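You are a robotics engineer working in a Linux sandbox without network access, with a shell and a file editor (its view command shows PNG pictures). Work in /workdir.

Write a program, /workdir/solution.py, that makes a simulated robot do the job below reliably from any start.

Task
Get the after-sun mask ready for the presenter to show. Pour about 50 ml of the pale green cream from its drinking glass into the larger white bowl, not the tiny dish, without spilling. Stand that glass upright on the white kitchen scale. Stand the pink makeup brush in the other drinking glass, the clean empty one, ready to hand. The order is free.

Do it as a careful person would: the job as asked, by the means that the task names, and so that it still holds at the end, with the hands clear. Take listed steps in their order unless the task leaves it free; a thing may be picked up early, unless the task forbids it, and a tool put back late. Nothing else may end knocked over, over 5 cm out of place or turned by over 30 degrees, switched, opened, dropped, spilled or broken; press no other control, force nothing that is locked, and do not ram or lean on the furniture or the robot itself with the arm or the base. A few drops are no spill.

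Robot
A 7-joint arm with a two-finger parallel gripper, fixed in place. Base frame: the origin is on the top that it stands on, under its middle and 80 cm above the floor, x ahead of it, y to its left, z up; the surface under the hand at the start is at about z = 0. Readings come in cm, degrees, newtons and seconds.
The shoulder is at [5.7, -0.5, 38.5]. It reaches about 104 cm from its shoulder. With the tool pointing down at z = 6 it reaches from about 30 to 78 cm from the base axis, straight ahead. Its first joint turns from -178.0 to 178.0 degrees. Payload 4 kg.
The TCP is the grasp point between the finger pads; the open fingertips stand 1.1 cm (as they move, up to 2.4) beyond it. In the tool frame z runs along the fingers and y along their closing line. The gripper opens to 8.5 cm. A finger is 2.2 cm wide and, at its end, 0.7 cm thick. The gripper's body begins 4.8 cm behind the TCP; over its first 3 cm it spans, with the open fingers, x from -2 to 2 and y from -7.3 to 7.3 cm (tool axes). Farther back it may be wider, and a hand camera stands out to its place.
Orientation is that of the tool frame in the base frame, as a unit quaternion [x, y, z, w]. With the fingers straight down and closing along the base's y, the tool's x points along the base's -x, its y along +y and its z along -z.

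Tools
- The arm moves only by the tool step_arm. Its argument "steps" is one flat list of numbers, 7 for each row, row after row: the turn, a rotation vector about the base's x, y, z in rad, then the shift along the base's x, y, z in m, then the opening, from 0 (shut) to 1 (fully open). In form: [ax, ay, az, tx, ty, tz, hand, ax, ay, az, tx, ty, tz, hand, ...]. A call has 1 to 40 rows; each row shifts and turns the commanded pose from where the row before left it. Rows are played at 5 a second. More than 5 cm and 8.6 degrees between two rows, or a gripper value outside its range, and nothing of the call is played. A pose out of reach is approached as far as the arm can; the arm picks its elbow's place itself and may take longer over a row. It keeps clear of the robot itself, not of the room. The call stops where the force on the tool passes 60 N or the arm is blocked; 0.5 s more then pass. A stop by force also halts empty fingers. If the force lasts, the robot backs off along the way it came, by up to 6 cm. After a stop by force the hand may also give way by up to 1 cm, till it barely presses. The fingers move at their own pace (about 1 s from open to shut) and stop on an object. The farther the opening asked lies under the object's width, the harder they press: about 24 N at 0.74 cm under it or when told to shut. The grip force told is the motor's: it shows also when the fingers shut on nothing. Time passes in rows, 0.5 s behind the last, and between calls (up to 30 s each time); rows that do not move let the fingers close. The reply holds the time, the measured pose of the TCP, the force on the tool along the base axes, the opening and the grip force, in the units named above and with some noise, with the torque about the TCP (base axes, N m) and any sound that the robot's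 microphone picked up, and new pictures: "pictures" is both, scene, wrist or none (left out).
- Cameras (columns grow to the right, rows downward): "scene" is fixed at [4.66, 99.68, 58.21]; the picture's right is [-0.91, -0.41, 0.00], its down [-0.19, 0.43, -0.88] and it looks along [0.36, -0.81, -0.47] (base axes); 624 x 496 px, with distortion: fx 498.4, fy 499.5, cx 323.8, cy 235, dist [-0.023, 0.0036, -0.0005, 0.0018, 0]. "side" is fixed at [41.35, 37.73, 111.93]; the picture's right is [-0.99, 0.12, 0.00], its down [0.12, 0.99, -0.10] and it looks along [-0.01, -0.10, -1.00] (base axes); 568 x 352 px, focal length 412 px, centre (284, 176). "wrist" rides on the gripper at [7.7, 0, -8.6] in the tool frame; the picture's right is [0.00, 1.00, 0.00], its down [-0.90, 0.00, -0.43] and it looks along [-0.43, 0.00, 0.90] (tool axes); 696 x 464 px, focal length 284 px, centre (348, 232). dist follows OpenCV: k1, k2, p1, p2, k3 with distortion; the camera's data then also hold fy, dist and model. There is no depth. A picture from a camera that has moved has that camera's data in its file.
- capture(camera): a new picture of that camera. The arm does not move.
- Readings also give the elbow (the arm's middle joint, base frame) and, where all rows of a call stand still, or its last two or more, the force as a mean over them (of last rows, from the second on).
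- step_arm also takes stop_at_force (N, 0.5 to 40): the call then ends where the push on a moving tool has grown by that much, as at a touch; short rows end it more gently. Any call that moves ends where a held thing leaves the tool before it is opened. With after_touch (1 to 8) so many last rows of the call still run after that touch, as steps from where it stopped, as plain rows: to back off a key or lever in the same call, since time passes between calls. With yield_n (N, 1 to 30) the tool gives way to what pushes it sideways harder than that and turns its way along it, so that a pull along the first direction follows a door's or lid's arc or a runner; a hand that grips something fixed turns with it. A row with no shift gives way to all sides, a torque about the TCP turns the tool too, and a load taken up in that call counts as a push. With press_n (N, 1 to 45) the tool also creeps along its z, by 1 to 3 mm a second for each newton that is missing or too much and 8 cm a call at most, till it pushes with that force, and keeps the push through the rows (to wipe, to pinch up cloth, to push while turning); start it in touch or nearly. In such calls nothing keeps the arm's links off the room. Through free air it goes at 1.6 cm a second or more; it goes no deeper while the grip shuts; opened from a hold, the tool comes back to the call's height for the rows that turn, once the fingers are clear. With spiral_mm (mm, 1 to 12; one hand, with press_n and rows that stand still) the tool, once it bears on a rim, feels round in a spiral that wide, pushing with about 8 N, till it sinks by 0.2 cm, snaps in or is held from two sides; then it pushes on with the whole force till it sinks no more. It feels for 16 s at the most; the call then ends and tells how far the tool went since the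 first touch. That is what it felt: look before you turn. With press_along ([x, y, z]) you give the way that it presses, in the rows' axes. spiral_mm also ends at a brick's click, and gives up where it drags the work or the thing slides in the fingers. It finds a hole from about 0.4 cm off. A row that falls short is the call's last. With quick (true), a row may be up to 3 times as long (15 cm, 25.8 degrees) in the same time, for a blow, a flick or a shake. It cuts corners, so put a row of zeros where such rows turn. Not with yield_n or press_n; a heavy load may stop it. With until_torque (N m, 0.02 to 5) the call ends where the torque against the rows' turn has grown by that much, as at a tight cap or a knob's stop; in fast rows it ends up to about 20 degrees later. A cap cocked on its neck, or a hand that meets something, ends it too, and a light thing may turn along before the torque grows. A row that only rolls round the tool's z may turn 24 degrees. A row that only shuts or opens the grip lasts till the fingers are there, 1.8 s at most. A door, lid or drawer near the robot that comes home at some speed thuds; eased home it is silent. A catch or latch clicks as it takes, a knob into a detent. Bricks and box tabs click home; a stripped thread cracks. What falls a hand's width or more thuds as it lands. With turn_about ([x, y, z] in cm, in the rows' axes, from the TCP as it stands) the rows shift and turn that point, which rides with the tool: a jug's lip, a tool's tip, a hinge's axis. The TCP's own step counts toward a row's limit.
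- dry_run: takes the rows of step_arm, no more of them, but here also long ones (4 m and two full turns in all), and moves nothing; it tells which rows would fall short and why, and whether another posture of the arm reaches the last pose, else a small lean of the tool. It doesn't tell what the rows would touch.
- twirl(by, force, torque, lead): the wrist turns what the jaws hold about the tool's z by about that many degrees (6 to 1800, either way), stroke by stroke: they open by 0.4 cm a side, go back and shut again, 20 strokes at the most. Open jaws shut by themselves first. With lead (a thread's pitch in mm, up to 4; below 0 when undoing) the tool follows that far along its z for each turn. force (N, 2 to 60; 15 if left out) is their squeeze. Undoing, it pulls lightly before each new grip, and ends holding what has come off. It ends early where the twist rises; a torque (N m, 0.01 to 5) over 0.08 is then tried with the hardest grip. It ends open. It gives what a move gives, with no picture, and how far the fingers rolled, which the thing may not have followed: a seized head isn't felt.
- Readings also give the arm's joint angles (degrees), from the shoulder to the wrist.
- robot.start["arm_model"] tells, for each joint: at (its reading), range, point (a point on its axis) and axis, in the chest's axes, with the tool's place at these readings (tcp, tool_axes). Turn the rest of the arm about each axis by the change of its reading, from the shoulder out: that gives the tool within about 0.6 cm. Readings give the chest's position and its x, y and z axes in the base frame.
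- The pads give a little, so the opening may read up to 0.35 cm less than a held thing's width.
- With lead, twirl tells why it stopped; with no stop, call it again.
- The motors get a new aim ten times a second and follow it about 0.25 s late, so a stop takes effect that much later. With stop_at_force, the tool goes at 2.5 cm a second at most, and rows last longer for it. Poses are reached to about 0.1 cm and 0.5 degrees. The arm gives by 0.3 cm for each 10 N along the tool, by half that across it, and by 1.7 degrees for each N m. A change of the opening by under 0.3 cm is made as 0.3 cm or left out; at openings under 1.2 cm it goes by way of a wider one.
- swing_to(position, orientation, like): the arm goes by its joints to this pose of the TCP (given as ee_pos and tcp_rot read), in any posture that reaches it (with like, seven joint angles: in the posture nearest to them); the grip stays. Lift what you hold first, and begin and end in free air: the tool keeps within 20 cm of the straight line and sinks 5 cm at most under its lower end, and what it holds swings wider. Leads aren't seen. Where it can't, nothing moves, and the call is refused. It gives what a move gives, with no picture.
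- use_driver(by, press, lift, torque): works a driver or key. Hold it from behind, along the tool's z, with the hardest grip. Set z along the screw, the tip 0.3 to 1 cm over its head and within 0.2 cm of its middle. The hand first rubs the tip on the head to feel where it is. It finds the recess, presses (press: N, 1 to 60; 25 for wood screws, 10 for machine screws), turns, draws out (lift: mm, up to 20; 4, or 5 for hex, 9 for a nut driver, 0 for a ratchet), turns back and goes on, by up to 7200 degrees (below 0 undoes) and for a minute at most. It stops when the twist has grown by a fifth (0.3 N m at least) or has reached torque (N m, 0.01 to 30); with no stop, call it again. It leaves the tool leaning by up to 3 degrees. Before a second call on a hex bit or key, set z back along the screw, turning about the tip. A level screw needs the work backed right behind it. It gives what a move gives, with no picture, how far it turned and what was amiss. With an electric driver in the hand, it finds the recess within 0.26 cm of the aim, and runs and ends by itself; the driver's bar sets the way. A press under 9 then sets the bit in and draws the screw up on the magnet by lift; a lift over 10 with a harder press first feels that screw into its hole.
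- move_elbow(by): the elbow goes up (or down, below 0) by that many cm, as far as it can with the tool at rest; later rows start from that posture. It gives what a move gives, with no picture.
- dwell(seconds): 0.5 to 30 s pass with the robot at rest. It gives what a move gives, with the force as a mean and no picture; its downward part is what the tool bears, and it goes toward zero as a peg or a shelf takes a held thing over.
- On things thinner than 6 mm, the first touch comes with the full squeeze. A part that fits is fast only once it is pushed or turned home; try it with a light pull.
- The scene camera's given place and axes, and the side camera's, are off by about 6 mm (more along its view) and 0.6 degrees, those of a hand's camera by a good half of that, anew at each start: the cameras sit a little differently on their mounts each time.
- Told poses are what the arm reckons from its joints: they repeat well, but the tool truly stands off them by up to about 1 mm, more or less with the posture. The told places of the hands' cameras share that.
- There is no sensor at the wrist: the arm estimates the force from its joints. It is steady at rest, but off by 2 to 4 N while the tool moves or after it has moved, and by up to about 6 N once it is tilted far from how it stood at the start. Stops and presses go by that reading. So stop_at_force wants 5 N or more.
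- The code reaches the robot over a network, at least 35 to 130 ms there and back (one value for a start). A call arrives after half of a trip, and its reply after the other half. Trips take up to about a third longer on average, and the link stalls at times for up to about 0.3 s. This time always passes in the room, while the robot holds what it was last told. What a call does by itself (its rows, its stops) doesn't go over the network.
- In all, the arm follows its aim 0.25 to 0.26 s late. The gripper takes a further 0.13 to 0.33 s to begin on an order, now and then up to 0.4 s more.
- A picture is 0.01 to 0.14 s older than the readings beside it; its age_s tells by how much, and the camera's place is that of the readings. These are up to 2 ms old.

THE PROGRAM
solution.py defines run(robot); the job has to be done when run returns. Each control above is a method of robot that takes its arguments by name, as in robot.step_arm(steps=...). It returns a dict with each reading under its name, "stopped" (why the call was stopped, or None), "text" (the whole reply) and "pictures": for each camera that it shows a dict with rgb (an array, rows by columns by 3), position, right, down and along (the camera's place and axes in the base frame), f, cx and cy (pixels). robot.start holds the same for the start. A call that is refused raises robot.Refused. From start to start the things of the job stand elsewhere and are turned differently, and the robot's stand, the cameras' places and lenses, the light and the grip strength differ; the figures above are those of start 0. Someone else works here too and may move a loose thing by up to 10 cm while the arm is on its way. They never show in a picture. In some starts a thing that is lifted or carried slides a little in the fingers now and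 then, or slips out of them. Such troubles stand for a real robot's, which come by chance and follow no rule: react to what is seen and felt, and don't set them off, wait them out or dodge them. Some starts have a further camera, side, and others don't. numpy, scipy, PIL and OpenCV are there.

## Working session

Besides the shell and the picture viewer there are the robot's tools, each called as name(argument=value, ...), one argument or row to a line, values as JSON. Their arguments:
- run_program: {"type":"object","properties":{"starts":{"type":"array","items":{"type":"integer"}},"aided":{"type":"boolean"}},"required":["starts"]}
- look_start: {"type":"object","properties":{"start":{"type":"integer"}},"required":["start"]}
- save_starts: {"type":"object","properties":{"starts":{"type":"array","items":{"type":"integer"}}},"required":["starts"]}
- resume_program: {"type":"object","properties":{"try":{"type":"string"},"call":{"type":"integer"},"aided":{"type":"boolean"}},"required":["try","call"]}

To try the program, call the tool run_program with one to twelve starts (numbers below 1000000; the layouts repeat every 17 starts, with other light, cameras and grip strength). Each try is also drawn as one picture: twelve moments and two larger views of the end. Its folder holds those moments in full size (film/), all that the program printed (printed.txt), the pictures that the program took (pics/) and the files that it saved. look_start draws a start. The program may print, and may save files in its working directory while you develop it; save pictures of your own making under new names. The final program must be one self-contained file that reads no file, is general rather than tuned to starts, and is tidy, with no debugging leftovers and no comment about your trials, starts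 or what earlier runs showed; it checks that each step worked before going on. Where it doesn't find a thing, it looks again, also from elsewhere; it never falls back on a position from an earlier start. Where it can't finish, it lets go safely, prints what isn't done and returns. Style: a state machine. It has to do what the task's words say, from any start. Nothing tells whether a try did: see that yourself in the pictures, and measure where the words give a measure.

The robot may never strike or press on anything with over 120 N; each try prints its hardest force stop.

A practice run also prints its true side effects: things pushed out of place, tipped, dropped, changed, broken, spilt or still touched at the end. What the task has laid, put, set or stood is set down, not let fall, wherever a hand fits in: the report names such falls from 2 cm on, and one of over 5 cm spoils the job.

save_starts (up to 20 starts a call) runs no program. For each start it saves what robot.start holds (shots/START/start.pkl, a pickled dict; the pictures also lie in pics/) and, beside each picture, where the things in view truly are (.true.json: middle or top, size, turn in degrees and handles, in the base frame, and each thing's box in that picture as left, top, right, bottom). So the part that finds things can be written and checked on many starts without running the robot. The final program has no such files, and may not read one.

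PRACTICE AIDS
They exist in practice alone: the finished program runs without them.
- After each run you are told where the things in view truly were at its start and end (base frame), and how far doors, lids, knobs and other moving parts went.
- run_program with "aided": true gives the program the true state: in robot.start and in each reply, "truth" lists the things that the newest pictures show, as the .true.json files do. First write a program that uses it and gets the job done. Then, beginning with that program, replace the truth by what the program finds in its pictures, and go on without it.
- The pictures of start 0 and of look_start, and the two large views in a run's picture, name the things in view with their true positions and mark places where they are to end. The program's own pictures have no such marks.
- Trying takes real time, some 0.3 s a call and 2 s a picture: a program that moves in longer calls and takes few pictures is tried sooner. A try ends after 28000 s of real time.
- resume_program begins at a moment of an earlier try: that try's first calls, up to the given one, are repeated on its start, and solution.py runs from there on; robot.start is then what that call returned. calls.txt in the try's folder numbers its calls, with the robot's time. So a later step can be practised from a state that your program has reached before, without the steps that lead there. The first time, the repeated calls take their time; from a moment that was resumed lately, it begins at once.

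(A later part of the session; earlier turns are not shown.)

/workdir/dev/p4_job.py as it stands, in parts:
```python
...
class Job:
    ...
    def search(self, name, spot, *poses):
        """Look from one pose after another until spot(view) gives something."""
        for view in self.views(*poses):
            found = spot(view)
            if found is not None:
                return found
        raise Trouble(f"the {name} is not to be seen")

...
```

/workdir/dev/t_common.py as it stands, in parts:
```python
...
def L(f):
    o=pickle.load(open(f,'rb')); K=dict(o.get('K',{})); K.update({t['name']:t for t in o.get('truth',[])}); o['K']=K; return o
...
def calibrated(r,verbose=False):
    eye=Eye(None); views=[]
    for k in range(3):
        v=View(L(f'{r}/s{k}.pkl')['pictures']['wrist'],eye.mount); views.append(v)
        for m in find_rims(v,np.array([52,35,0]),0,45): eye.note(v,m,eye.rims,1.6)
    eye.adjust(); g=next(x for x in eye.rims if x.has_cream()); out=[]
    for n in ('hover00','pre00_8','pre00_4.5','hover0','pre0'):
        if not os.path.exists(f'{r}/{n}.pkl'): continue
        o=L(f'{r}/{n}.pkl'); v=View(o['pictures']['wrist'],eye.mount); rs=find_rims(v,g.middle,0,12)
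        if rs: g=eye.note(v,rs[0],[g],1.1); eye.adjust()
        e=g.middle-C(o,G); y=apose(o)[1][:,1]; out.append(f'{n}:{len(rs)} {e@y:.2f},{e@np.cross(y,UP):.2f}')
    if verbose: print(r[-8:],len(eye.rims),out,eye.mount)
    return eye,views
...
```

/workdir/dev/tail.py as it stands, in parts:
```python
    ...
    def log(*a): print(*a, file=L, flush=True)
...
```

run_program(
  starts=[10,11,12,13,14,15,16,18,19,20,21,34],
  aided=true,
)

```text
start 10: the program ran to its end; ended at 504 s after 217 calls; force stops 0; side effects: none; picture: runs/012_start10/film.png
truly, at the start (base frame, cm): glass of mask cream middle [37.3, 12.5, 4.6], turned -133.0 degrees; mixing bowl middle [30.8, 28.9, 3.4], turned -74.0 degrees; kitchen scale pan top [56.8, 52.1, 1.8], turned -135.0 degrees; makeup brush middle [49.3, 42.9, 1.6], turned 133.0 degrees; tumbler middle [60.2, 27.5, 4.6], turned -120.0 degrees; red badminton racket middle [61.1, -3.5, 1.0], turned -131.0 degrees; blue badminton racket middle [45.6, -12.5, 1.5], turned 65.0 degrees; body mask box lid middle [40.9, -37.4, 20.5], turned to -0.0 degrees (shut 0.0, open 170.0); yellow flying disc middle [65.3, -30.4, 8.1], turned -121.0 degrees; pink rugby ball middle [71.5, 16.7, 5.2], turned -132.0 degrees; body mask box middle [40.9, -37.5, 10.2], turned -136.0 degrees; face mask sachet middle [33.4, -18.9, 0.2]; face mask sachet middle [35.8, -25.7, 1.4]
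truly, at the end (base frame, cm): glass of mask cream middle [56.8, 52.6, 6.4], turned -140.0 degrees; mixing bowl middle [30.8, 28.9, 3.4], turned -74.0 degrees; kitchen scale pan top [56.8, 52.1, 1.8], turned -135.0 degrees; makeup brush middle [61.2, 29.0, 8.7], turned 48.0 degrees; tumbler middle [60.2, 27.5, 4.6], turned -120.0 degrees; kitchen scale tare button middle [45.5, 55.6, 1.9], slid to -0.0 (shut 0.0, open 0.2); kitchen scale middle [55.5, 53.4, 0.9], turned -135.0 degrees; after sun lotion pump bottle pump middle [74.2, 55.9, 19.8], slid to -0.0 (shut 0.0, open 1.3); after sun lotion pump bottle middle [73.5, 55.2, 8.9], turned -135.0 degrees; pink rugby ball middle [71.5, 16.7, 5.2], turned -132.0 degrees
truly, parts that move: body mask box lid turns from 0 (shut) to 170 (open) degrees: -0 at the start, -0 to -0 on the way, -0 at the end; kitchen scale tare button slides from 0 (shut) to 2 (open) mm: -0 at the start, -0 to -0 on the way, -0 at the end; after sun lotion pump bottle pump slides from 0 (shut) to 13 (open) mm: -0 at the start, -0 to -0 on the way, -0 at the end; touchpad slides from 0 (shut) to 1 (open) mm: -0 at the start, -0 to -0 on the way, -0 at the end; alt key slides from 0 (shut) to 1 (open) mm: -0 at the start, -0 to -0 on the way, -0 at the end; fn key slides from 0 (shut) to 1 (open) mm: -0 at the start, -0 to -0 on the way, -0 at the end; ctrl key slides from 0 (shut) to 1 (open) mm: -0 at the start, -0 to -0 on the way, -0 at the end; space key slides from 0 (shut) to 1 (open) mm: -0 at the start, -0 to -0 on the way, -0 at the end
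STAND_BRUSH: the clean glass doesn't show under the brush
The scale read [350, 340, 317, 317, 298] g, so 52 ml are poured.

start 11: the program ran to its end; ended at 327 s after 131 calls; force stops 0; side effects: none; picture: runs/012_start11/film.png
truly, at the start (base frame, cm): glass of mask cream middle [31.0, 38.6, 4.6], turned 97.0 degrees; mixing bowl middle [25.7, 17.6, 3.4], turned 158.0 degrees; kitchen scale pan top [53.2, 55.6, 1.8], turned -135.0 degrees; makeup brush middle [40.3, 48.2, 1.6], turned -61.0 degrees; tumbler middle [55.9, 27.9, 4.6], turned 152.0 degrees
truly, at the end (base frame, cm): glass of mask cream middle [53.5, 55.9, 6.4], turned 29.0 degrees; mixing bowl middle [25.7, 17.6, 3.4], turned 158.0 degrees; kitchen scale pan top [53.2, 55.6, 1.8], turned -135.0 degrees; makeup brush middle [56.9, 29.3, 8.6], turned 49.0 degrees; tumbler middle [55.9, 27.9, 4.6], turned 152.0 degrees; kitchen scale tare button middle [42.0, 59.1, 1.9], slid to -0.0 (shut 0.0, open 0.2); after sun lotion pump bottle pump middle [70.7, 59.4, 19.8], slid to -0.0 (shut 0.0, open 1.3); kitchen scale middle [52.0, 56.9, 0.9], turned -135.0 degrees; after sun lotion pump bottle middle [70.0, 58.7, 8.9], turned -135.0 degrees; pink rugby ball middle [68.0, 20.2, 5.2], turned -132.0 degrees
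truly, parts that move: after sun lotion pump bottle pump slides from 0 (shut) to 13 (open) mm: -0 at the start, -0 to -0 on the way, -0 at the end; kitchen scale tare button slides from 0 (shut) to 2 (open) mm: -0 at the start, -0 to -0 on the way, -0 at the end; touchpad slides from 0 (shut) to 1 (open) mm: -0 at the start, -0 to -0 on the way, -0 at the end; ctrl key slides from 0 (shut) to 1 (open) mm: -0 at the start, -0 to -0 on the way, -0 at the end; fn key slides from 0 (shut) to 1 (open) mm: -0 at the start, -0 to -0 on the way, -0 at the end; alt key slides from 0 (shut) to 1 (open) mm: -0 at the start, -0 to -0 on the way, -0 at the end; space key slides from 0 (shut) to 1 (open) mm: -0 at the start, -0 to -0 on the way, -0 at the end; menu key slides from 0 (shut) to 1 (open) mm: -0 at the start, -0 to -0 on the way, -0 at the end
The scale read [361, 348, 300] g, so 61 ml are poured.
Not done: pouring about 50 ml.

start 12: the program ran to its end; ended at 407 s after 172 calls; force stops 0; side effects: none; picture: runs/012_start12/film.png
truly, at the start (base frame, cm): glass of mask cream middle [35.6, 15.1, 4.6], turned 131.0 degrees; mixing bowl middle [23.7, 27.5, 3.4], turned -139.0 degrees; kitchen scale pan top [53.2, 48.6, 1.8], turned -135.0 degrees; makeup brush middle [49.5, 33.1, 1.6], turned -39.0 degrees; tumbler middle [68.1, 32.5, 4.6], turned -87.0 degrees; kitchen scale tare button middle [42.0, 52.1, 1.9], slid to -0.0 (shut 0.0, open 0.2); kitchen scale middle [52.0, 49.9, 0.9], turned -135.0 degrees; after sun lotion pump bottle pump middle [70.7, 52.3, 19.8], slid to -0.0 (shut 0.0, open 1.3); after sun lotion pump bottle middle [70.0, 51.6, 8.9], turned -135.0 degrees
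truly, at the end (base frame, cm): glass of mask cream middle [53.6, 48.8, 6.4], turned 88.0 degrees; mixing bowl middle [23.7, 27.5, 3.4], turned -139.0 degrees; kitchen scale pan top [53.2, 48.6, 1.8], turned -135.0 degrees; makeup brush middle [69.8, 32.9, 8.6], turned 16.0 degrees; tumbler middle [68.1, 32.5, 4.6], turned -87.0 degrees; after sun lotion pump bottle pump middle [70.7, 52.3, 19.8], slid to -0.0 (shut 0.0, open 1.3); kitchen scale tare button middle [42.0, 52.1, 1.9], slid to -0.0 (shut 0.0, open 0.2); kitchen scale middle [52.0, 49.9, 0.9], turned -135.0 degrees; after sun lotion pump bottle middle [70.0, 51.6, 8.9], turned -135.0 degrees; pink rugby ball middle [68.0, 13.1, 5.2], turned -132.0 degrees
truly, parts that move: kitchen scale tare button slides from 0 (shut) to 2 (open) mm: -0 at the start, -0 to -0 on the way, -0 at the end; after sun lotion pump bottle pump slides from 0 (shut) to 13 (open) mm: -0 at the start, -0 to -0 on the way, -0 at the end; touchpad slides from 0 (shut) to 1 (open) mm: -0 at the start, -0 to -0 on the way, -0 at the end; ctrl key slides from 0 (shut) to 1 (open) mm: -0 at the start, -0 to -0 on the way, -0 at the end; shift key slides from 0 (shut) to 1 (open) mm: -0 at the start, -0 to -0 on the way, -0 at the end; caps key slides from 0 (shut) to 1 (open) mm: -0 at the start, -0 to -0 on the way, -0 at the end; tab key slides from 0 (shut) to 1 (open) mm: -0 at the start, -0 to -0 on the way, -0 at the end; fn key slides from 0 (shut) to 1 (open) mm: -0 at the start, -0 to -0 on the way, -0 at the end
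The scale read [350, 343, 320, 302] g, so 48 ml are poured.

start 13: the program ran to its end; ended at 257 s after 102 calls; force stops 0; side effects: none; picture: runs/012_start13/film.png
truly, at the start (base frame, cm): glass of mask cream middle [39.2, 13.8, 4.6], turned -138.0 degrees; mixing bowl middle [30.0, 25.8, 3.4], turned -47.0 degrees; kitchen scale pan top [56.8, 52.1, 1.8], turned -135.0 degrees; makeup brush middle [44.5, 39.5, 1.6], turned 136.0 degrees; tumbler middle [75.2, 40.2, 4.6], turned 42.0 degrees; kitchen scale tare button middle [45.5, 55.6, 1.9], slid to -0.0 (shut 0.0, open 0.2); kitchen scale middle [55.5, 53.4, 0.9], turned -135.0 degrees
truly, at the end (base frame, cm): glass of mask cream middle [57.0, 52.3, 6.4], turned -156.0 degrees; mixing bowl middle [30.0, 25.8, 3.4], turned -47.0 degrees; kitchen scale pan top [56.8, 52.1, 1.8], turned -135.0 degrees; makeup brush middle [76.5, 41.4, 8.6], turned 42.0 degrees; tumbler middle [75.2, 40.2, 4.6], turned 42.0 degrees; kitchen scale tare button middle [45.5, 55.6, 1.9], slid to -0.0 (shut 0.0, open 0.2); kitchen scale middle [55.5, 53.4, 0.9], turned -135.0 degrees; after sun lotion pump bottle pump middle [74.2, 55.9, 19.8], slid to -0.0 (shut 0.0, open 1.3); after sun lotion pump bottle middle [73.5, 55.2, 8.9], turned -135.0 degrees; pink rugby ball middle [71.5, 16.7, 5.2], turned -132.0 degrees
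truly, parts that move: kitchen scale tare button slides from 0 (shut) to 2 (open) mm: -0 at the start, -0 to -0 on the way, -0 at the end; after sun lotion pump bottle pump slides from 0 (shut) to 13 (open) mm: -0 at the start, -0 to -0 on the way, -0 at the end; touchpad slides from 0 (shut) to 1 (open) mm: -0 at the start, -0 to -0 on the way, -0 at the end; ctrl key slides from 0 (shut) to 1 (open) mm: -0 at the start, -0 to -0 on the way, -0 at the end; fn key slides from 0 (shut) to 1 (open) mm: -0 at the start, -0 to -0 on the way, -0 at the end; alt key slides from 0 (shut) to 1 (open) mm: -0 at the start, -0 to -0 on the way, -0 at the end; shift key slides from 0 (shut) to 1 (open) mm: -0 at the start, -0 to -0 on the way, -0 at the end; letter z key slides from 0 (shut) to 1 (open) mm: -0 at the start, -0 to -0 on the way, -0 at the end
The scale read [343, 292] g, so 51 ml are poured.

start 14: the program ran to its end; ended at 351 s after 154 calls; force stops 0; side effects: none; picture: runs/012_start14/film.png
truly, at the start (base frame, cm): glass of mask cream middle [30.0, 17.1, 4.6], turned -139.0 degrees; mixing bowl middle [33.9, 33.9, 3.4], turned -135.0 degrees; kitchen scale pan top [56.8, 52.1, 1.8], turned -135.0 degrees; makeup brush middle [52.8, 33.0, 1.6], turned 126.0 degrees; tumbler middle [67.5, 39.3, 4.6], turned -86.0 degrees; red badminton racket middle [61.1, -3.5, 1.0], turned -131.0 degrees; blue badminton racket middle [45.6, -12.5, 1.5], turned 65.0 degrees; pink rugby ball middle [71.5, 16.7, 5.2], turned -132.0 degrees; yellow flying disc middle [65.3, -30.4, 8.1], turned -121.0 degrees; body mask box lid middle [40.9, -37.4, 20.5], turned to -0.0 degrees (shut 0.0, open 170.0); face mask sachet middle [33.4, -18.9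, 0.2]; face mask sachet middle [35.8, -25.7, 1.4]
truly, at the end (base frame, cm): glass of mask cream middle [56.8, 52.3, 6.4], turned 179.0 degrees; mixing bowl middle [33.9, 33.9, 3.4], turned -135.0 degrees; kitchen scale pan top [56.8, 52.1, 1.8], turned -135.0 degrees; makeup brush middle [68.8, 40.5, 8.7], turned 52.0 degrees; tumbler middle [67.5, 39.3, 4.6], turned -86.0 degrees; kitchen scale tare button middle [45.5, 55.6, 1.9], slid to -0.0 (shut 0.0, open 0.2); kitchen scale middle [55.5, 53.4, 0.9], turned -135.0 degrees; after sun lotion pump bottle pump middle [74.2, 55.9, 19.8], slid to -0.0 (shut 0.0, open 1.3); after sun lotion pump bottle middle [73.5, 55.2, 8.9], turned -135.0 degrees; pink rugby ball middle [71.5, 16.7, 5.2], turned -132.0 degrees
truly, parts that move: body mask box lid turns from 0 (shut) to 170 (open) degrees: -0 at the start, -0 to -0 on the way, -0 at the end; kitchen scale tare button slides from 0 (shut) to 2 (open) mm: -0 at the start, -0 to -0 on the way, -0 at the end; after sun lotion pump bottle pump slides from 0 (shut) to 13 (open) mm: -0 at the start, -0 to -0 on the way, -0 at the end; touchpad slides from 0 (shut) to 1 (open) mm: -0 at the start, -0 to -0 on the way, -0 at the end; ctrl key slides from 0 (shut) to 1 (open) mm: -0 at the start, -0 to -0 on the way, -0 at the end; fn key slides from 0 (shut) to 1 (open) mm: -0 at the start, -0 to -0 on the way, -0 at the end; alt key slides from 0 (shut) to 1 (open) mm: -0 at the start, -0 to -0 on the way, -0 at the end; shift key slides from 0 (shut) to 1 (open) mm: -0 at the start, -0 to -0 on the way, -0 at the end
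The scale read [346, 296] g, so 50 ml are poured.

start 15: the program ran to its end; ended at 323 s after 134 calls; force stops 0; side effects: none; picture: runs/012_start15/film.png
truly, at the start (base frame, cm): glass of mask cream middle [40.5, 18.6, 4.6], turned 103.0 degrees; mixing bowl middle [37.2, 39.3, 3.4], turned 33.0 degrees; kitchen scale pan top [60.3, 55.6, 1.8], turned -135.0 degrees; makeup brush middle [58.5, 33.7, 1.6], turned 132.0 degrees; tumbler middle [75.8, 42.3, 4.6], turned 117.0 degrees; blue badminton racket middle [49.2, -9.0, 1.5], turned 65.0 degrees; pink rugby ball middle [75.1, 20.2, 5.2], turned -132.0 degrees; red badminton racket middle [64.6, 0.0, 1.0], turned -131.0 degrees
truly, at the end (base frame, cm): glass of mask cream middle [60.2, 55.1, 6.4], turned 75.0 degrees; mixing bowl middle [37.2, 39.3, 3.4], turned 33.0 degrees; kitchen scale pan top [60.3, 55.6, 1.8], turned -135.0 degrees; makeup brush middle [77.7, 42.3, 8.6], turned 25.0 degrees; tumbler middle [75.8, 42.3, 4.6], turned 117.0 degrees; kitchen scale tare button middle [49.1, 59.1, 1.9], slid to -0.0 (shut 0.0, open 0.2); kitchen scale middle [59.0, 56.9, 0.9], turned -135.0 degrees; after sun lotion pump bottle pump middle [77.8, 59.4, 19.8], slid to -0.0 (shut 0.0, open 1.3); after sun lotion pump bottle middle [77.1, 58.7, 8.9], turned -135.0 degrees; pink rugby ball middle [75.1, 20.2, 5.2], turned -132.0 degrees
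truly, parts that move: kitchen scale tare button slides from 0 (shut) to 2 (open) mm: -0 at the start, -0 to -0 on the way, -0 at the end; after sun lotion pump bottle pump slides from 0 (shut) to 13 (open) mm: -0 at the start, -0 to -0 on the way, -0 at the end; touchpad slides from 0 (shut) to 1 (open) mm: -0 at the start, -0 to -0 on the way, -0 at the end; ctrl key slides from 0 (shut) to 1 (open) mm: -0 at the start, -0 to -0 on the way, -0 at the end; alt key slides from 0 (shut) to 1 (open) mm: -0 at the start, -0 to -0 on the way, -0 at the end; fn key slides from 0 (shut) to 1 (open) mm: -0 at the start, -0 to -0 on the way, -0 at the end; space key slides from 0 (shut) to 1 (open) mm: -0 at the start, -0 to -0 on the way, -0 at the end; shift key slides from 0 (shut) to 1 (open) mm: -0 at the start, -0 to -0 on the way, -0 at the end
TAKE_GLASS: stopped in row 9: the held thing left the tool; the commanded pose is now the measured one
TAKE_BRUSH: the brush isn't where it was
The scale read [345, 294] g, so 51 ml are poured.

start 16: the program ran to its end; ended at 556 s after 211 calls; force stops 0; side effects: none; picture: runs/012_start16/film.png
truly, at the start (base frame, cm): glass of mask cream middle [31.7, 12.2, 4.6], turned -143.0 degrees; mixing bowl middle [39.7, 40.8, 3.4], turned -146.0 degrees; kitchen scale pan top [56.8, 52.1, 1.8], turned -135.0 degrees; makeup brush middle [55.8, 26.0, 1.6], turned 161.0 degrees; tumbler middle [63.1, 36.9, 4.6], turned -132.0 degrees; kitchen scale tare button middle [45.5, 55.6, 1.9], slid to -0.0 (shut 0.0, open 0.2)
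truly, at the end (base frame, cm): glass of mask cream middle [57.2, 52.0, 6.4], turned 175.0 degrees; mixing bowl middle [39.7, 40.8, 3.4], turned -146.0 degrees; kitchen scale pan top [56.8, 52.1, 1.8], turned -135.0 degrees; makeup brush middle [64.1, 38.3, 8.6], turned 49.0 degrees; tumbler middle [63.1, 36.9, 4.6], turned -132.0 degrees; kitchen scale tare button middle [45.5, 55.6, 1.9], slid to -0.0 (shut 0.0, open 0.2); kitchen scale middle [55.5, 53.4, 0.9], turned -135.0 degrees; after sun lotion pump bottle pump middle [74.2, 55.9, 19.8], slid to -0.0 (shut 0.0, open 1.3); after sun lotion pump bottle middle [73.5, 55.2, 8.9], turned -135.0 degrees; pink rugby ball middle [71.5, 16.7, 5.2], turned -132.0 degrees
truly, parts that move: kitchen scale tare button slides from 0 (shut) to 2 (open) mm: -0 at the start, -0 to -0 on the way, -0 at the end; after sun lotion pump bottle pump slides from 0 (shut) to 13 (open) mm: -0 at the start, -0 to -0 on the way, -0 at the end; touchpad slides from 0 (shut) to 1 (open) mm: -0 at the start, -0 to -0 on the way, -0 at the end; space key slides from 0 (shut) to 1 (open) mm: -0 at the start, -0 to -0 on the way, -0 at the end; menu key slides from 0 (shut) to 1 (open) mm: -0 at the start, -0 to -0 on the way, -0 at the end; ctrl key slides from 0 (shut) to 1 (open) mm: -0 at the start, -0 to -0 on the way, -0 at the end; fn key slides from 0 (shut) to 1 (open) mm: -0 at the start, -0 to -0 on the way, -0 at the end; alt key slides from 0 (shut) to 1 (open) mm: -0 at the start, -0 to -0 on the way, -0 at the end
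The scale read [350, 344, 316, 316, 301] g, so 49 ml are poured.

start 18: the program ran to its end; ended at 430 s after 172 calls; force stops 0; side effects: none; picture: runs/012_start18/film.png
truly, at the start (base frame, cm): glass of mask cream middle [32.6, 11.8, 4.6], turned -31.0 degrees; mixing bowl middle [20.4, 24.5, 3.4], turned -46.0 degrees; kitchen scale pan top [53.2, 48.6, 1.8], turned -135.0 degrees; makeup brush middle [40.9, 38.0, 1.6], turned 141.0 degrees; tumbler middle [51.5, 27.4, 4.6], turned 61.0 degrees
truly, at the end (base frame, cm): glass of mask cream middle [53.3, 48.5, 6.4], turned -73.0 degrees; mixing bowl middle [20.4, 24.5, 3.4], turned -46.0 degrees; kitchen scale pan top [53.2, 48.6, 1.8], turned -135.0 degrees; makeup brush middle [52.3, 28.9, 8.6], turned 60.0 degrees; tumbler middle [51.5, 27.4, 4.6], turned 61.0 degrees; after sun lotion pump bottle pump middle [70.7, 52.3, 19.8], slid to -0.0 (shut 0.0, open 1.3); kitchen scale tare button middle [42.0, 52.1, 1.9], slid to -0.0 (shut 0.0, open 0.2); kitchen scale middle [52.0, 49.9, 0.9], turned -135.0 degrees; after sun lotion pump bottle middle [70.0, 51.6, 8.9], turned -135.0 degrees; pink rugby ball middle [68.0, 13.1, 5.2], turned -132.0 degrees
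truly, parts that move: after sun lotion pump bottle pump slides from 0 (shut) to 13 (open) mm: -0 at the start, -0 to -0 on the way, -0 at the end; kitchen scale tare button slides from 0 (shut) to 2 (open) mm: -0 at the start, -0 to -0 on the way, -0 at the end; touchpad slides from 0 (shut) to 1 (open) mm: -0 at the start, -0 to -0 on the way, -0 at the end; fn key slides from 0 (shut) to 1 (open) mm: -0 at the start, -0 to -0 on the way, -0 at the end; alt key slides from 0 (shut) to 1 (open) mm: -0 at the start, -0 to -0 on the way, -0 at the end; ctrl key slides from 0 (shut) to 1 (open) mm: -0 at the start, -0 to -0 on the way, -0 at the end
The scale read [344, 301, 301, 287] g, so 57 ml are poured.

start 19: the program ran to its end; ended at 226 s after 96 calls; force stops 0; side effects: none; picture: runs/012_start19/film.png
truly, at the start (base frame, cm): glass of mask cream middle [43.6, 20.9, 4.6], turned -61.0 degrees; mixing bowl middle [34.9, 38.8, 3.4], turned 131.0 degrees; kitchen scale pan top [60.3, 55.7, 1.8], turned -135.0 degrees; makeup brush middle [52.0, 45.5, 1.6], turned -52.0 degrees; tumbler middle [64.0, 34.4, 4.6], turned 88.0 degrees
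truly, at the end (base frame, cm): glass of mask cream middle [60.2, 55.7, 6.4], turned -65.0 degrees; mixing bowl middle [34.9, 38.8, 3.4], turned 131.0 degrees; kitchen scale pan top [60.3, 55.7, 1.8], turned -135.0 degrees; makeup brush middle [65.7, 34.6, 8.6], turned 12.0 degrees; tumbler middle [64.0, 34.4, 4.6], turned 88.0 degrees; kitchen scale tare button middle [49.1, 59.1, 1.9], slid to -0.0 (shut 0.0, open 0.2); kitchen scale middle [59.0, 56.9, 0.9], turned -135.0 degrees; after sun lotion pump bottle pump middle [77.8, 59.4, 19.8], slid to -0.0 (shut 0.0, open 1.3); after sun lotion pump bottle middle [77.1, 58.7, 8.9], turned -135.0 degrees; pink rugby ball middle [75.1, 20.2, 5.2], turned -132.0 degrees
truly, parts that move: kitchen scale tare button slides from 0 (shut) to 2 (open) mm: -0 at the start, -0 to -0 on the way, -0 at the end; after sun lotion pump bottle pump slides from 0 (shut) to 13 (open) mm: -0 at the start, -0 to -0 on the way, -0 at the end; ctrl key slides from 0 (shut) to 1 (open) mm: -0 at the start, -0 to -0 on the way, -0 at the end; touchpad slides from 0 (shut) to 1 (open) mm: -0 at the start, -0 to -0 on the way, -0 at the end; fn key slides from 0 (shut) to 1 (open) mm: -0 at the start, -0 to -0 on the way, -0 at the end; alt key slides from 0 (shut) to 1 (open) mm: -0 at the start, -0 to -0 on the way, -0 at the end; space key slides from 0 (shut) to 1 (open) mm: -0 at the start, -0 to -0 on the way, -0 at the end
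The scale read [362, 310] g, so 52 ml are poured.

start 20: the program ran to its end; ended at 256 s after 105 calls; force stops 0; side effects: none; picture: runs/012_start20/film.png
truly, at the start (base frame, cm): glass of mask cream middle [34.6, 13.2, 4.6], turned -4.0 degrees; mixing bowl middle [40.9, 43.0, 3.4], turned -116.0 degrees; kitchen scale pan top [63.8, 59.2, 1.8], turned -135.0 degrees; makeup brush middle [63.8, 32.8, 1.6], turned 142.0 degrees; tumbler middle [77.0, 46.6, 4.6], turned 148.0 degrees
truly, at the end (base frame, cm): glass of mask cream middle [63.9, 59.2, 6.4], turned -24.0 degrees; mixing bowl middle [40.9, 43.0, 3.4], turned -116.0 degrees; kitchen scale pan top [63.8, 59.2, 1.8], turned -135.0 degrees; makeup brush middle [78.3, 47.8, 8.7], turned 51.0 degrees; tumbler middle [77.0, 46.6, 4.6], turned 148.0 degrees; kitchen scale tare button middle [52.6, 62.7, 1.9], slid to -0.0 (shut 0.0, open 0.2); kitchen scale middle [62.6, 60.5, 0.9], turned -135.0 degrees; after sun lotion pump bottle pump middle [81.3, 62.9, 19.8], slid to -0.0 (shut 0.0, open 1.3); after sun lotion pump bottle middle [80.6, 62.2, 8.9], turned -135.0 degrees; pink rugby ball middle [78.6, 23.7, 5.2], turned -132.0 degrees
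truly, parts that move: kitchen scale tare button slides from 0 (shut) to 2 (open) mm: -0 at the start, -0 to -0 on the way, -0 at the end; after sun lotion pump bottle pump slides from 0 (shut) to 13 (open) mm: -0 at the start, -0 to -0 on the way, -0 at the end; body mask box lid turns from 0 (shut) to 170 (open) degrees: -0 at the start, -0 to -0 on the way, -0 at the end; touchpad slides from 0 (shut) to 1 (open) mm: -0 at the start, -0 to -0 on the way, -0 at the end; ctrl key slides from 0 (shut) to 1 (open) mm: -0 at the start, -0 to -0 on the way, -0 at the end; fn key slides from 0 (shut) to 1 (open) mm: -0 at the start, -0 to -0 on the way, -0 at the end; space key slides from 0 (shut) to 1 (open) mm: -0 at the start, -0 to -0 on the way, -0 at the end; alt key slides from 0 (shut) to 1 (open) mm: -0 at the start, -0 to -0 on the way, -0 at the end
STAND_BRUSH: the clean glass doesn't show under the brush
The scale read [348, 301] g, so 47 ml are poured.

start 21: the program ran to its end; ended at 255 s after 102 calls; force stops 0; side effects: none; picture: runs/012_start21/film.png
truly, at the start (base frame, cm): glass of mask cream middle [40.8, 16.3, 4.6], turned -145.0 degrees; mixing bowl middle [24.1, 25.0, 3.4], turned 70.0 degrees; kitchen scale pan top [60.3, 55.7, 1.8], turned -135.0 degrees; makeup brush middle [44.4, 44.6, 1.6], turned 96.0 degrees; tumbler middle [64.8, 36.7, 4.6], turned 16.0 degrees; blue badminton racket middle [49.2, -9.0, 1.5], turned 65.0 degrees; red badminton racket middle [64.6, 0.0, 1.0], turned -131.0 degrees; body mask box lid middle [44.4, -33.9, 20.5], turned to -0.0 degrees (shut 0.0, open 170.0); yellow flying disc middle [68.8, -26.8, 8.1], turned -121.0 degrees; face mask sachet middle [36.9, -15.4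, 0.2]; face mask sachet middle [39.3, -22.1, 1.4]; pink rugby ball middle [75.1, 20.2, 5.2], turned -132.0 degrees; body mask box middle [44.5, -33.9, 10.2], turned -136.0 degrees
truly, at the end (base frame, cm): glass of mask cream middle [60.5, 55.7, 6.4], turned -176.0 degrees; mixing bowl middle [24.1, 25.0, 3.4], turned 70.0 degrees; kitchen scale pan top [60.3, 55.7, 1.8], turned -135.0 degrees; makeup brush middle [66.6, 36.6, 8.7], turned -2.0 degrees; tumbler middle [64.8, 36.7, 4.6], turned 16.0 degrees; kitchen scale tare button middle [49.1, 59.1, 1.9], slid to -0.0 (shut 0.0, open 0.2); kitchen scale middle [59.0, 56.9, 0.9], turned -135.0 degrees; after sun lotion pump bottle pump middle [77.8, 59.4, 19.8], slid to -0.0 (shut 0.0, open 1.3); after sun lotion pump bottle middle [77.1, 58.7, 8.9], turned -135.0 degrees; pink rugby ball middle [75.1, 20.2, 5.2], turned -132.0 degrees
truly, parts that move: body mask box lid turns from 0 (shut) to 170 (open) degrees: -0 at the start, -0 to -0 on the way, -0 at the end; kitchen scale tare button slides from 0 (shut) to 2 (open) mm: -0 at the start, -0 to -0 on the way, -0 at the end; after sun lotion pump bottle pump slides from 0 (shut) to 13 (open) mm: -0 at the start, -0 to -0 on the way, -0 at the end; touchpad slides from 0 (shut) to 1 (open) mm: -0 at the start, -0 to -0 on the way, -0 at the end; fn key slides from 0 (shut) to 1 (open) mm: -0 at the start, -0 to -0 on the way, -0 at the end; ctrl key slides from 0 (shut) to 1 (open) mm: -0 at the start, -0 to -0 on the way, -0 at the end; alt key slides from 0 (shut) to 1 (open) mm: -0 at the start, -0 to -0 on the way, -0 at the end; space key slides from 0 (shut) to 1 (open) mm: -0 at the start, -0 to -0 on the way, -0 at the end
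The scale read [345, 296] g, so 49 ml are poured.

start 34: the program ran to its end; ended at 499 s after 203 calls; force stops 0; side effects: none; picture: runs/012_start34/film.png
truly, at the start (base frame, cm): glass of mask cream middle [40.0, 35.4, 4.6], turned 102.0 degrees; mixing bowl middle [20.4, 25.4, 3.4], turned -145.0 degrees; kitchen scale pan top [56.8, 52.1, 1.8], turned -135.0 degrees; makeup brush middle [49.4, 41.4, 1.6], turned -45.0 degrees; tumbler middle [76.6, 39.5, 4.6], turned 104.0 degrees; after sun lotion pump bottle pump middle [74.2, 55.9, 19.8], slid to -0.0 (shut 0.0, open 1.3); kitchen scale tare button middle [45.5, 55.6, 1.9], slid to -0.0 (shut 0.0, open 0.2); pink rugby ball middle [71.5, 16.7, 5.2], turned -132.0 degrees; kitchen scale middle [55.5, 53.4, 0.9], turned -135.0 degrees
truly, at the end (base frame, cm): glass of mask cream middle [56.6, 51.7, 6.4], turned 63.0 degrees; mixing bowl middle [20.4, 25.4, 3.4], turned -145.0 degrees; kitchen scale pan top [56.8, 52.1, 1.8], turned -135.0 degrees; makeup brush middle [78.1, 40.4, 8.7], turned 38.0 degrees; tumbler middle [76.6, 39.5, 4.6], turned 104.0 degrees; kitchen scale tare button middle [45.5, 55.6, 1.9], slid to -0.0 (shut 0.0, open 0.2); kitchen scale middle [55.5, 53.4, 0.9], turned -135.0 degrees; after sun lotion pump bottle pump middle [74.2, 55.9, 19.8], slid to -0.0 (shut 0.0, open 1.3); after sun lotion pump bottle middle [73.5, 55.2, 8.9], turned -135.0 degrees; pink rugby ball middle [71.5, 16.7, 5.2], turned -132.0 degrees
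truly, parts that move: after sun lotion pump bottle pump slides from 0 (shut) to 13 (open) mm: -0 at the start, -0 to -0 on the way, -0 at the end; kitchen scale tare button slides from 0 (shut) to 2 (open) mm: -0 at the start, -0 to -0 on the way, -0 at the end; touchpad slides from 0 (shut) to 1 (open) mm: -0 at the start, -0 to -0 on the way, -0 at the end; ctrl key slides from 0 (shut) to 1 (open) mm: -0 at the start, -0 to -0 on the way, -0 at the end; fn key slides from 0 (shut) to 1 (open) mm: -0 at the start, -0 to -0 on the way, -0 at the end; shift key slides from 0 (shut) to 1 (open) mm: -0 at the start, -0 to -0 on the way, -0 at the end; alt key slides from 0 (shut) to 1 (open) mm: -0 at the start, -0 to -0 on the way, -0 at the end; letter z key slides from 0 (shut) to 1 (open) mm: -0 at the start, -0 to -0 on the way, -0 at the end
The scale read [364, 351, 336, 336, 313] g, so 51 ml are poured.
```

```bash
cd /workdir; for s in 10 11 12 13 14 15 16 18 19 20 21 34; do echo "== $s: $(awk '/spot_weight/{printf "[%s] ",$2} /check_grip/{for(i=1;i<=NF;i++){if($i=="true")t=$(i+1)}} /drain/{printf "%s %s cmd%s true%s pool%s; ",$3,substr($5,1,1),$7,t,$9}' runs/012_start$s/log.txt)"; done; grep -h -E "REFUSED|TROUBLE|None" runs/012_*/log.txt | cut -c1-200 | sort | uniq -c
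```

```text
== 10: [350] 110,1 F cmd85.0 true85 pool0.56; [340] 110,1 F cmd97.5 true97 pool0.79; [317] 110,1 F cmd104.1 true104 pool0.74; [317] 110,1 T cmd106.7 true107 pool0.93; [298] 
== 11: [361] 110,1 F cmd80.2 true80 pool0.40; [348] 110,1 F cmd88.4 true87 pool0.90; [300] 
== 12: [None] [350] 100,1 F cmd85.0 true86 pool0.41; [343] 100,1 F cmd98.0 true98 pool0.72; [320] 100,1 F cmd105.5 true105 pool0.70; [302] 
== 13: [343] 110,1 F cmd85.0 true85 pool0.00; 110,1 T cmd112.5 true113 pool0.88; [292] 
== 14: [0] [0] [346] 100,1 F cmd85.0 true85 pool0.00; 100,1 T cmd109.8 true110 pool0.76; [296] 
== 15: [345] 80,1 F cmd85.0 true86 pool0.00; 80,1 T cmd110.7 true111 pool0.64; [294] 
== 16: [350] 90,1 F cmd85.0 true85 pool0.48; [344] 90,1 F cmd98.0 true98 pool0.82; [316] 90,1 F cmd104.3 true104 pool0.81; [316] 90,1 T cmd106.7 true106 pool0.93; [301] 
== 18: [344] 110,1 F cmd85.0 true85 pool0.96; [301] 110,1 T cmd111.6 true111 pool1.00; [301] 110,1 T cmd117.3 true117 pool0.75; [287] 
== 19: [362] 90,1 F cmd79.9 true81 pool0.55; [310] 
== 20: [348] 90,1 F cmd85.0 true84 pool0.97; [301] 
== 21: [345] 110,1 F cmd85.0 true84 pool0.00; 110,1 T cmd110.7 true110 pool0.89; [296] 
== 34: [364] 110,1 F cmd79.3 true80 pool0.35; [351] 110,1 F cmd86.6 true87 pool0.82; [336] 110,1 F cmd92.5 true93 pool0.78; [336] 110,1 T cmd98.9 true99 pool0.78; [313] 
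      1   REFUSED swing_to it found no way there; nothing moved
      2   TROUBLE check_brush the clean glass doesn't show under the brush
      2   TROUBLE stand_brush the clean glass doesn't show under the brush
      1   TROUBLE take_brush the brush isn't where it was
      1   TROUBLE take_glass stopped in row 9: the held thing left the tool; the commanded pose is now the measured one
      1   spot_weight None
```

```bash
cd /workdir
cat > dev/pours.py <<'E'
import re,glob,os
def pours(run):
    """list of dict(before, after, shots=[(file,tilt)]) for each POUR state"""
    P=[];w=None;cur=None;last=None
    for l in open(run+'/log.txt'):
        if l.startswith('POUR'): cur=dict(run=run,before=w,after=None,shots=[]); P.append(cur)
        elif l[0]!=' ': cur=None
        m=re.match(r'  (c\d+) wrist',l)
        if m: last=f'{run}/{m[1]}.pkl'
        m=re.search(r'check_grip.*?tilt ([\d.]+)',l)
        if m and cur is not None: cur['shots'].append((last,float(m[1])))
        m=re.search(r'spot_weight (\d\d\d)',l)
        if m:
            w=int(m[1])
            if P and P[-1]['after'] is None: P[-1]['after']=w
    return P
E
cat > /tmp/v3.py <<'E'
exec(open('/workdir/dev/t_common.py').read()); exec(open('/workdir/dev/pours.py').read())
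rows=[]
for s,k in ((19,0),(20,0),(11,1),(11,0),(10,0),(13,0)):
    p=pours(f'/workdir/runs/012_start{s}')[k]; ims=[]
    for f,t in p['shots'][1:3]:
        im=cv2.resize(np.asarray(L(f)['pictures']['wrist']['rgb']),(696,464))[60:420,:520].copy(); im=cv2.resize(im,None,fx=.75,fy=.75,interpolation=cv2.INTER_AREA)
        cv2.putText(im,f"s{s} {p['before']}>{p['after']} t{t:.0f}",(5,18),0,.6,(255,0,0),2); ims.append(im)
    rows.append(np.hstack(ims))
cv2.imwrite('/tmp/m.png',np.hstack([np.vstack(rows[:3]),np.vstack(rows[3:])])[...,::-1])
E
python3 /tmp/v3.py
```

```text
(no output)
```

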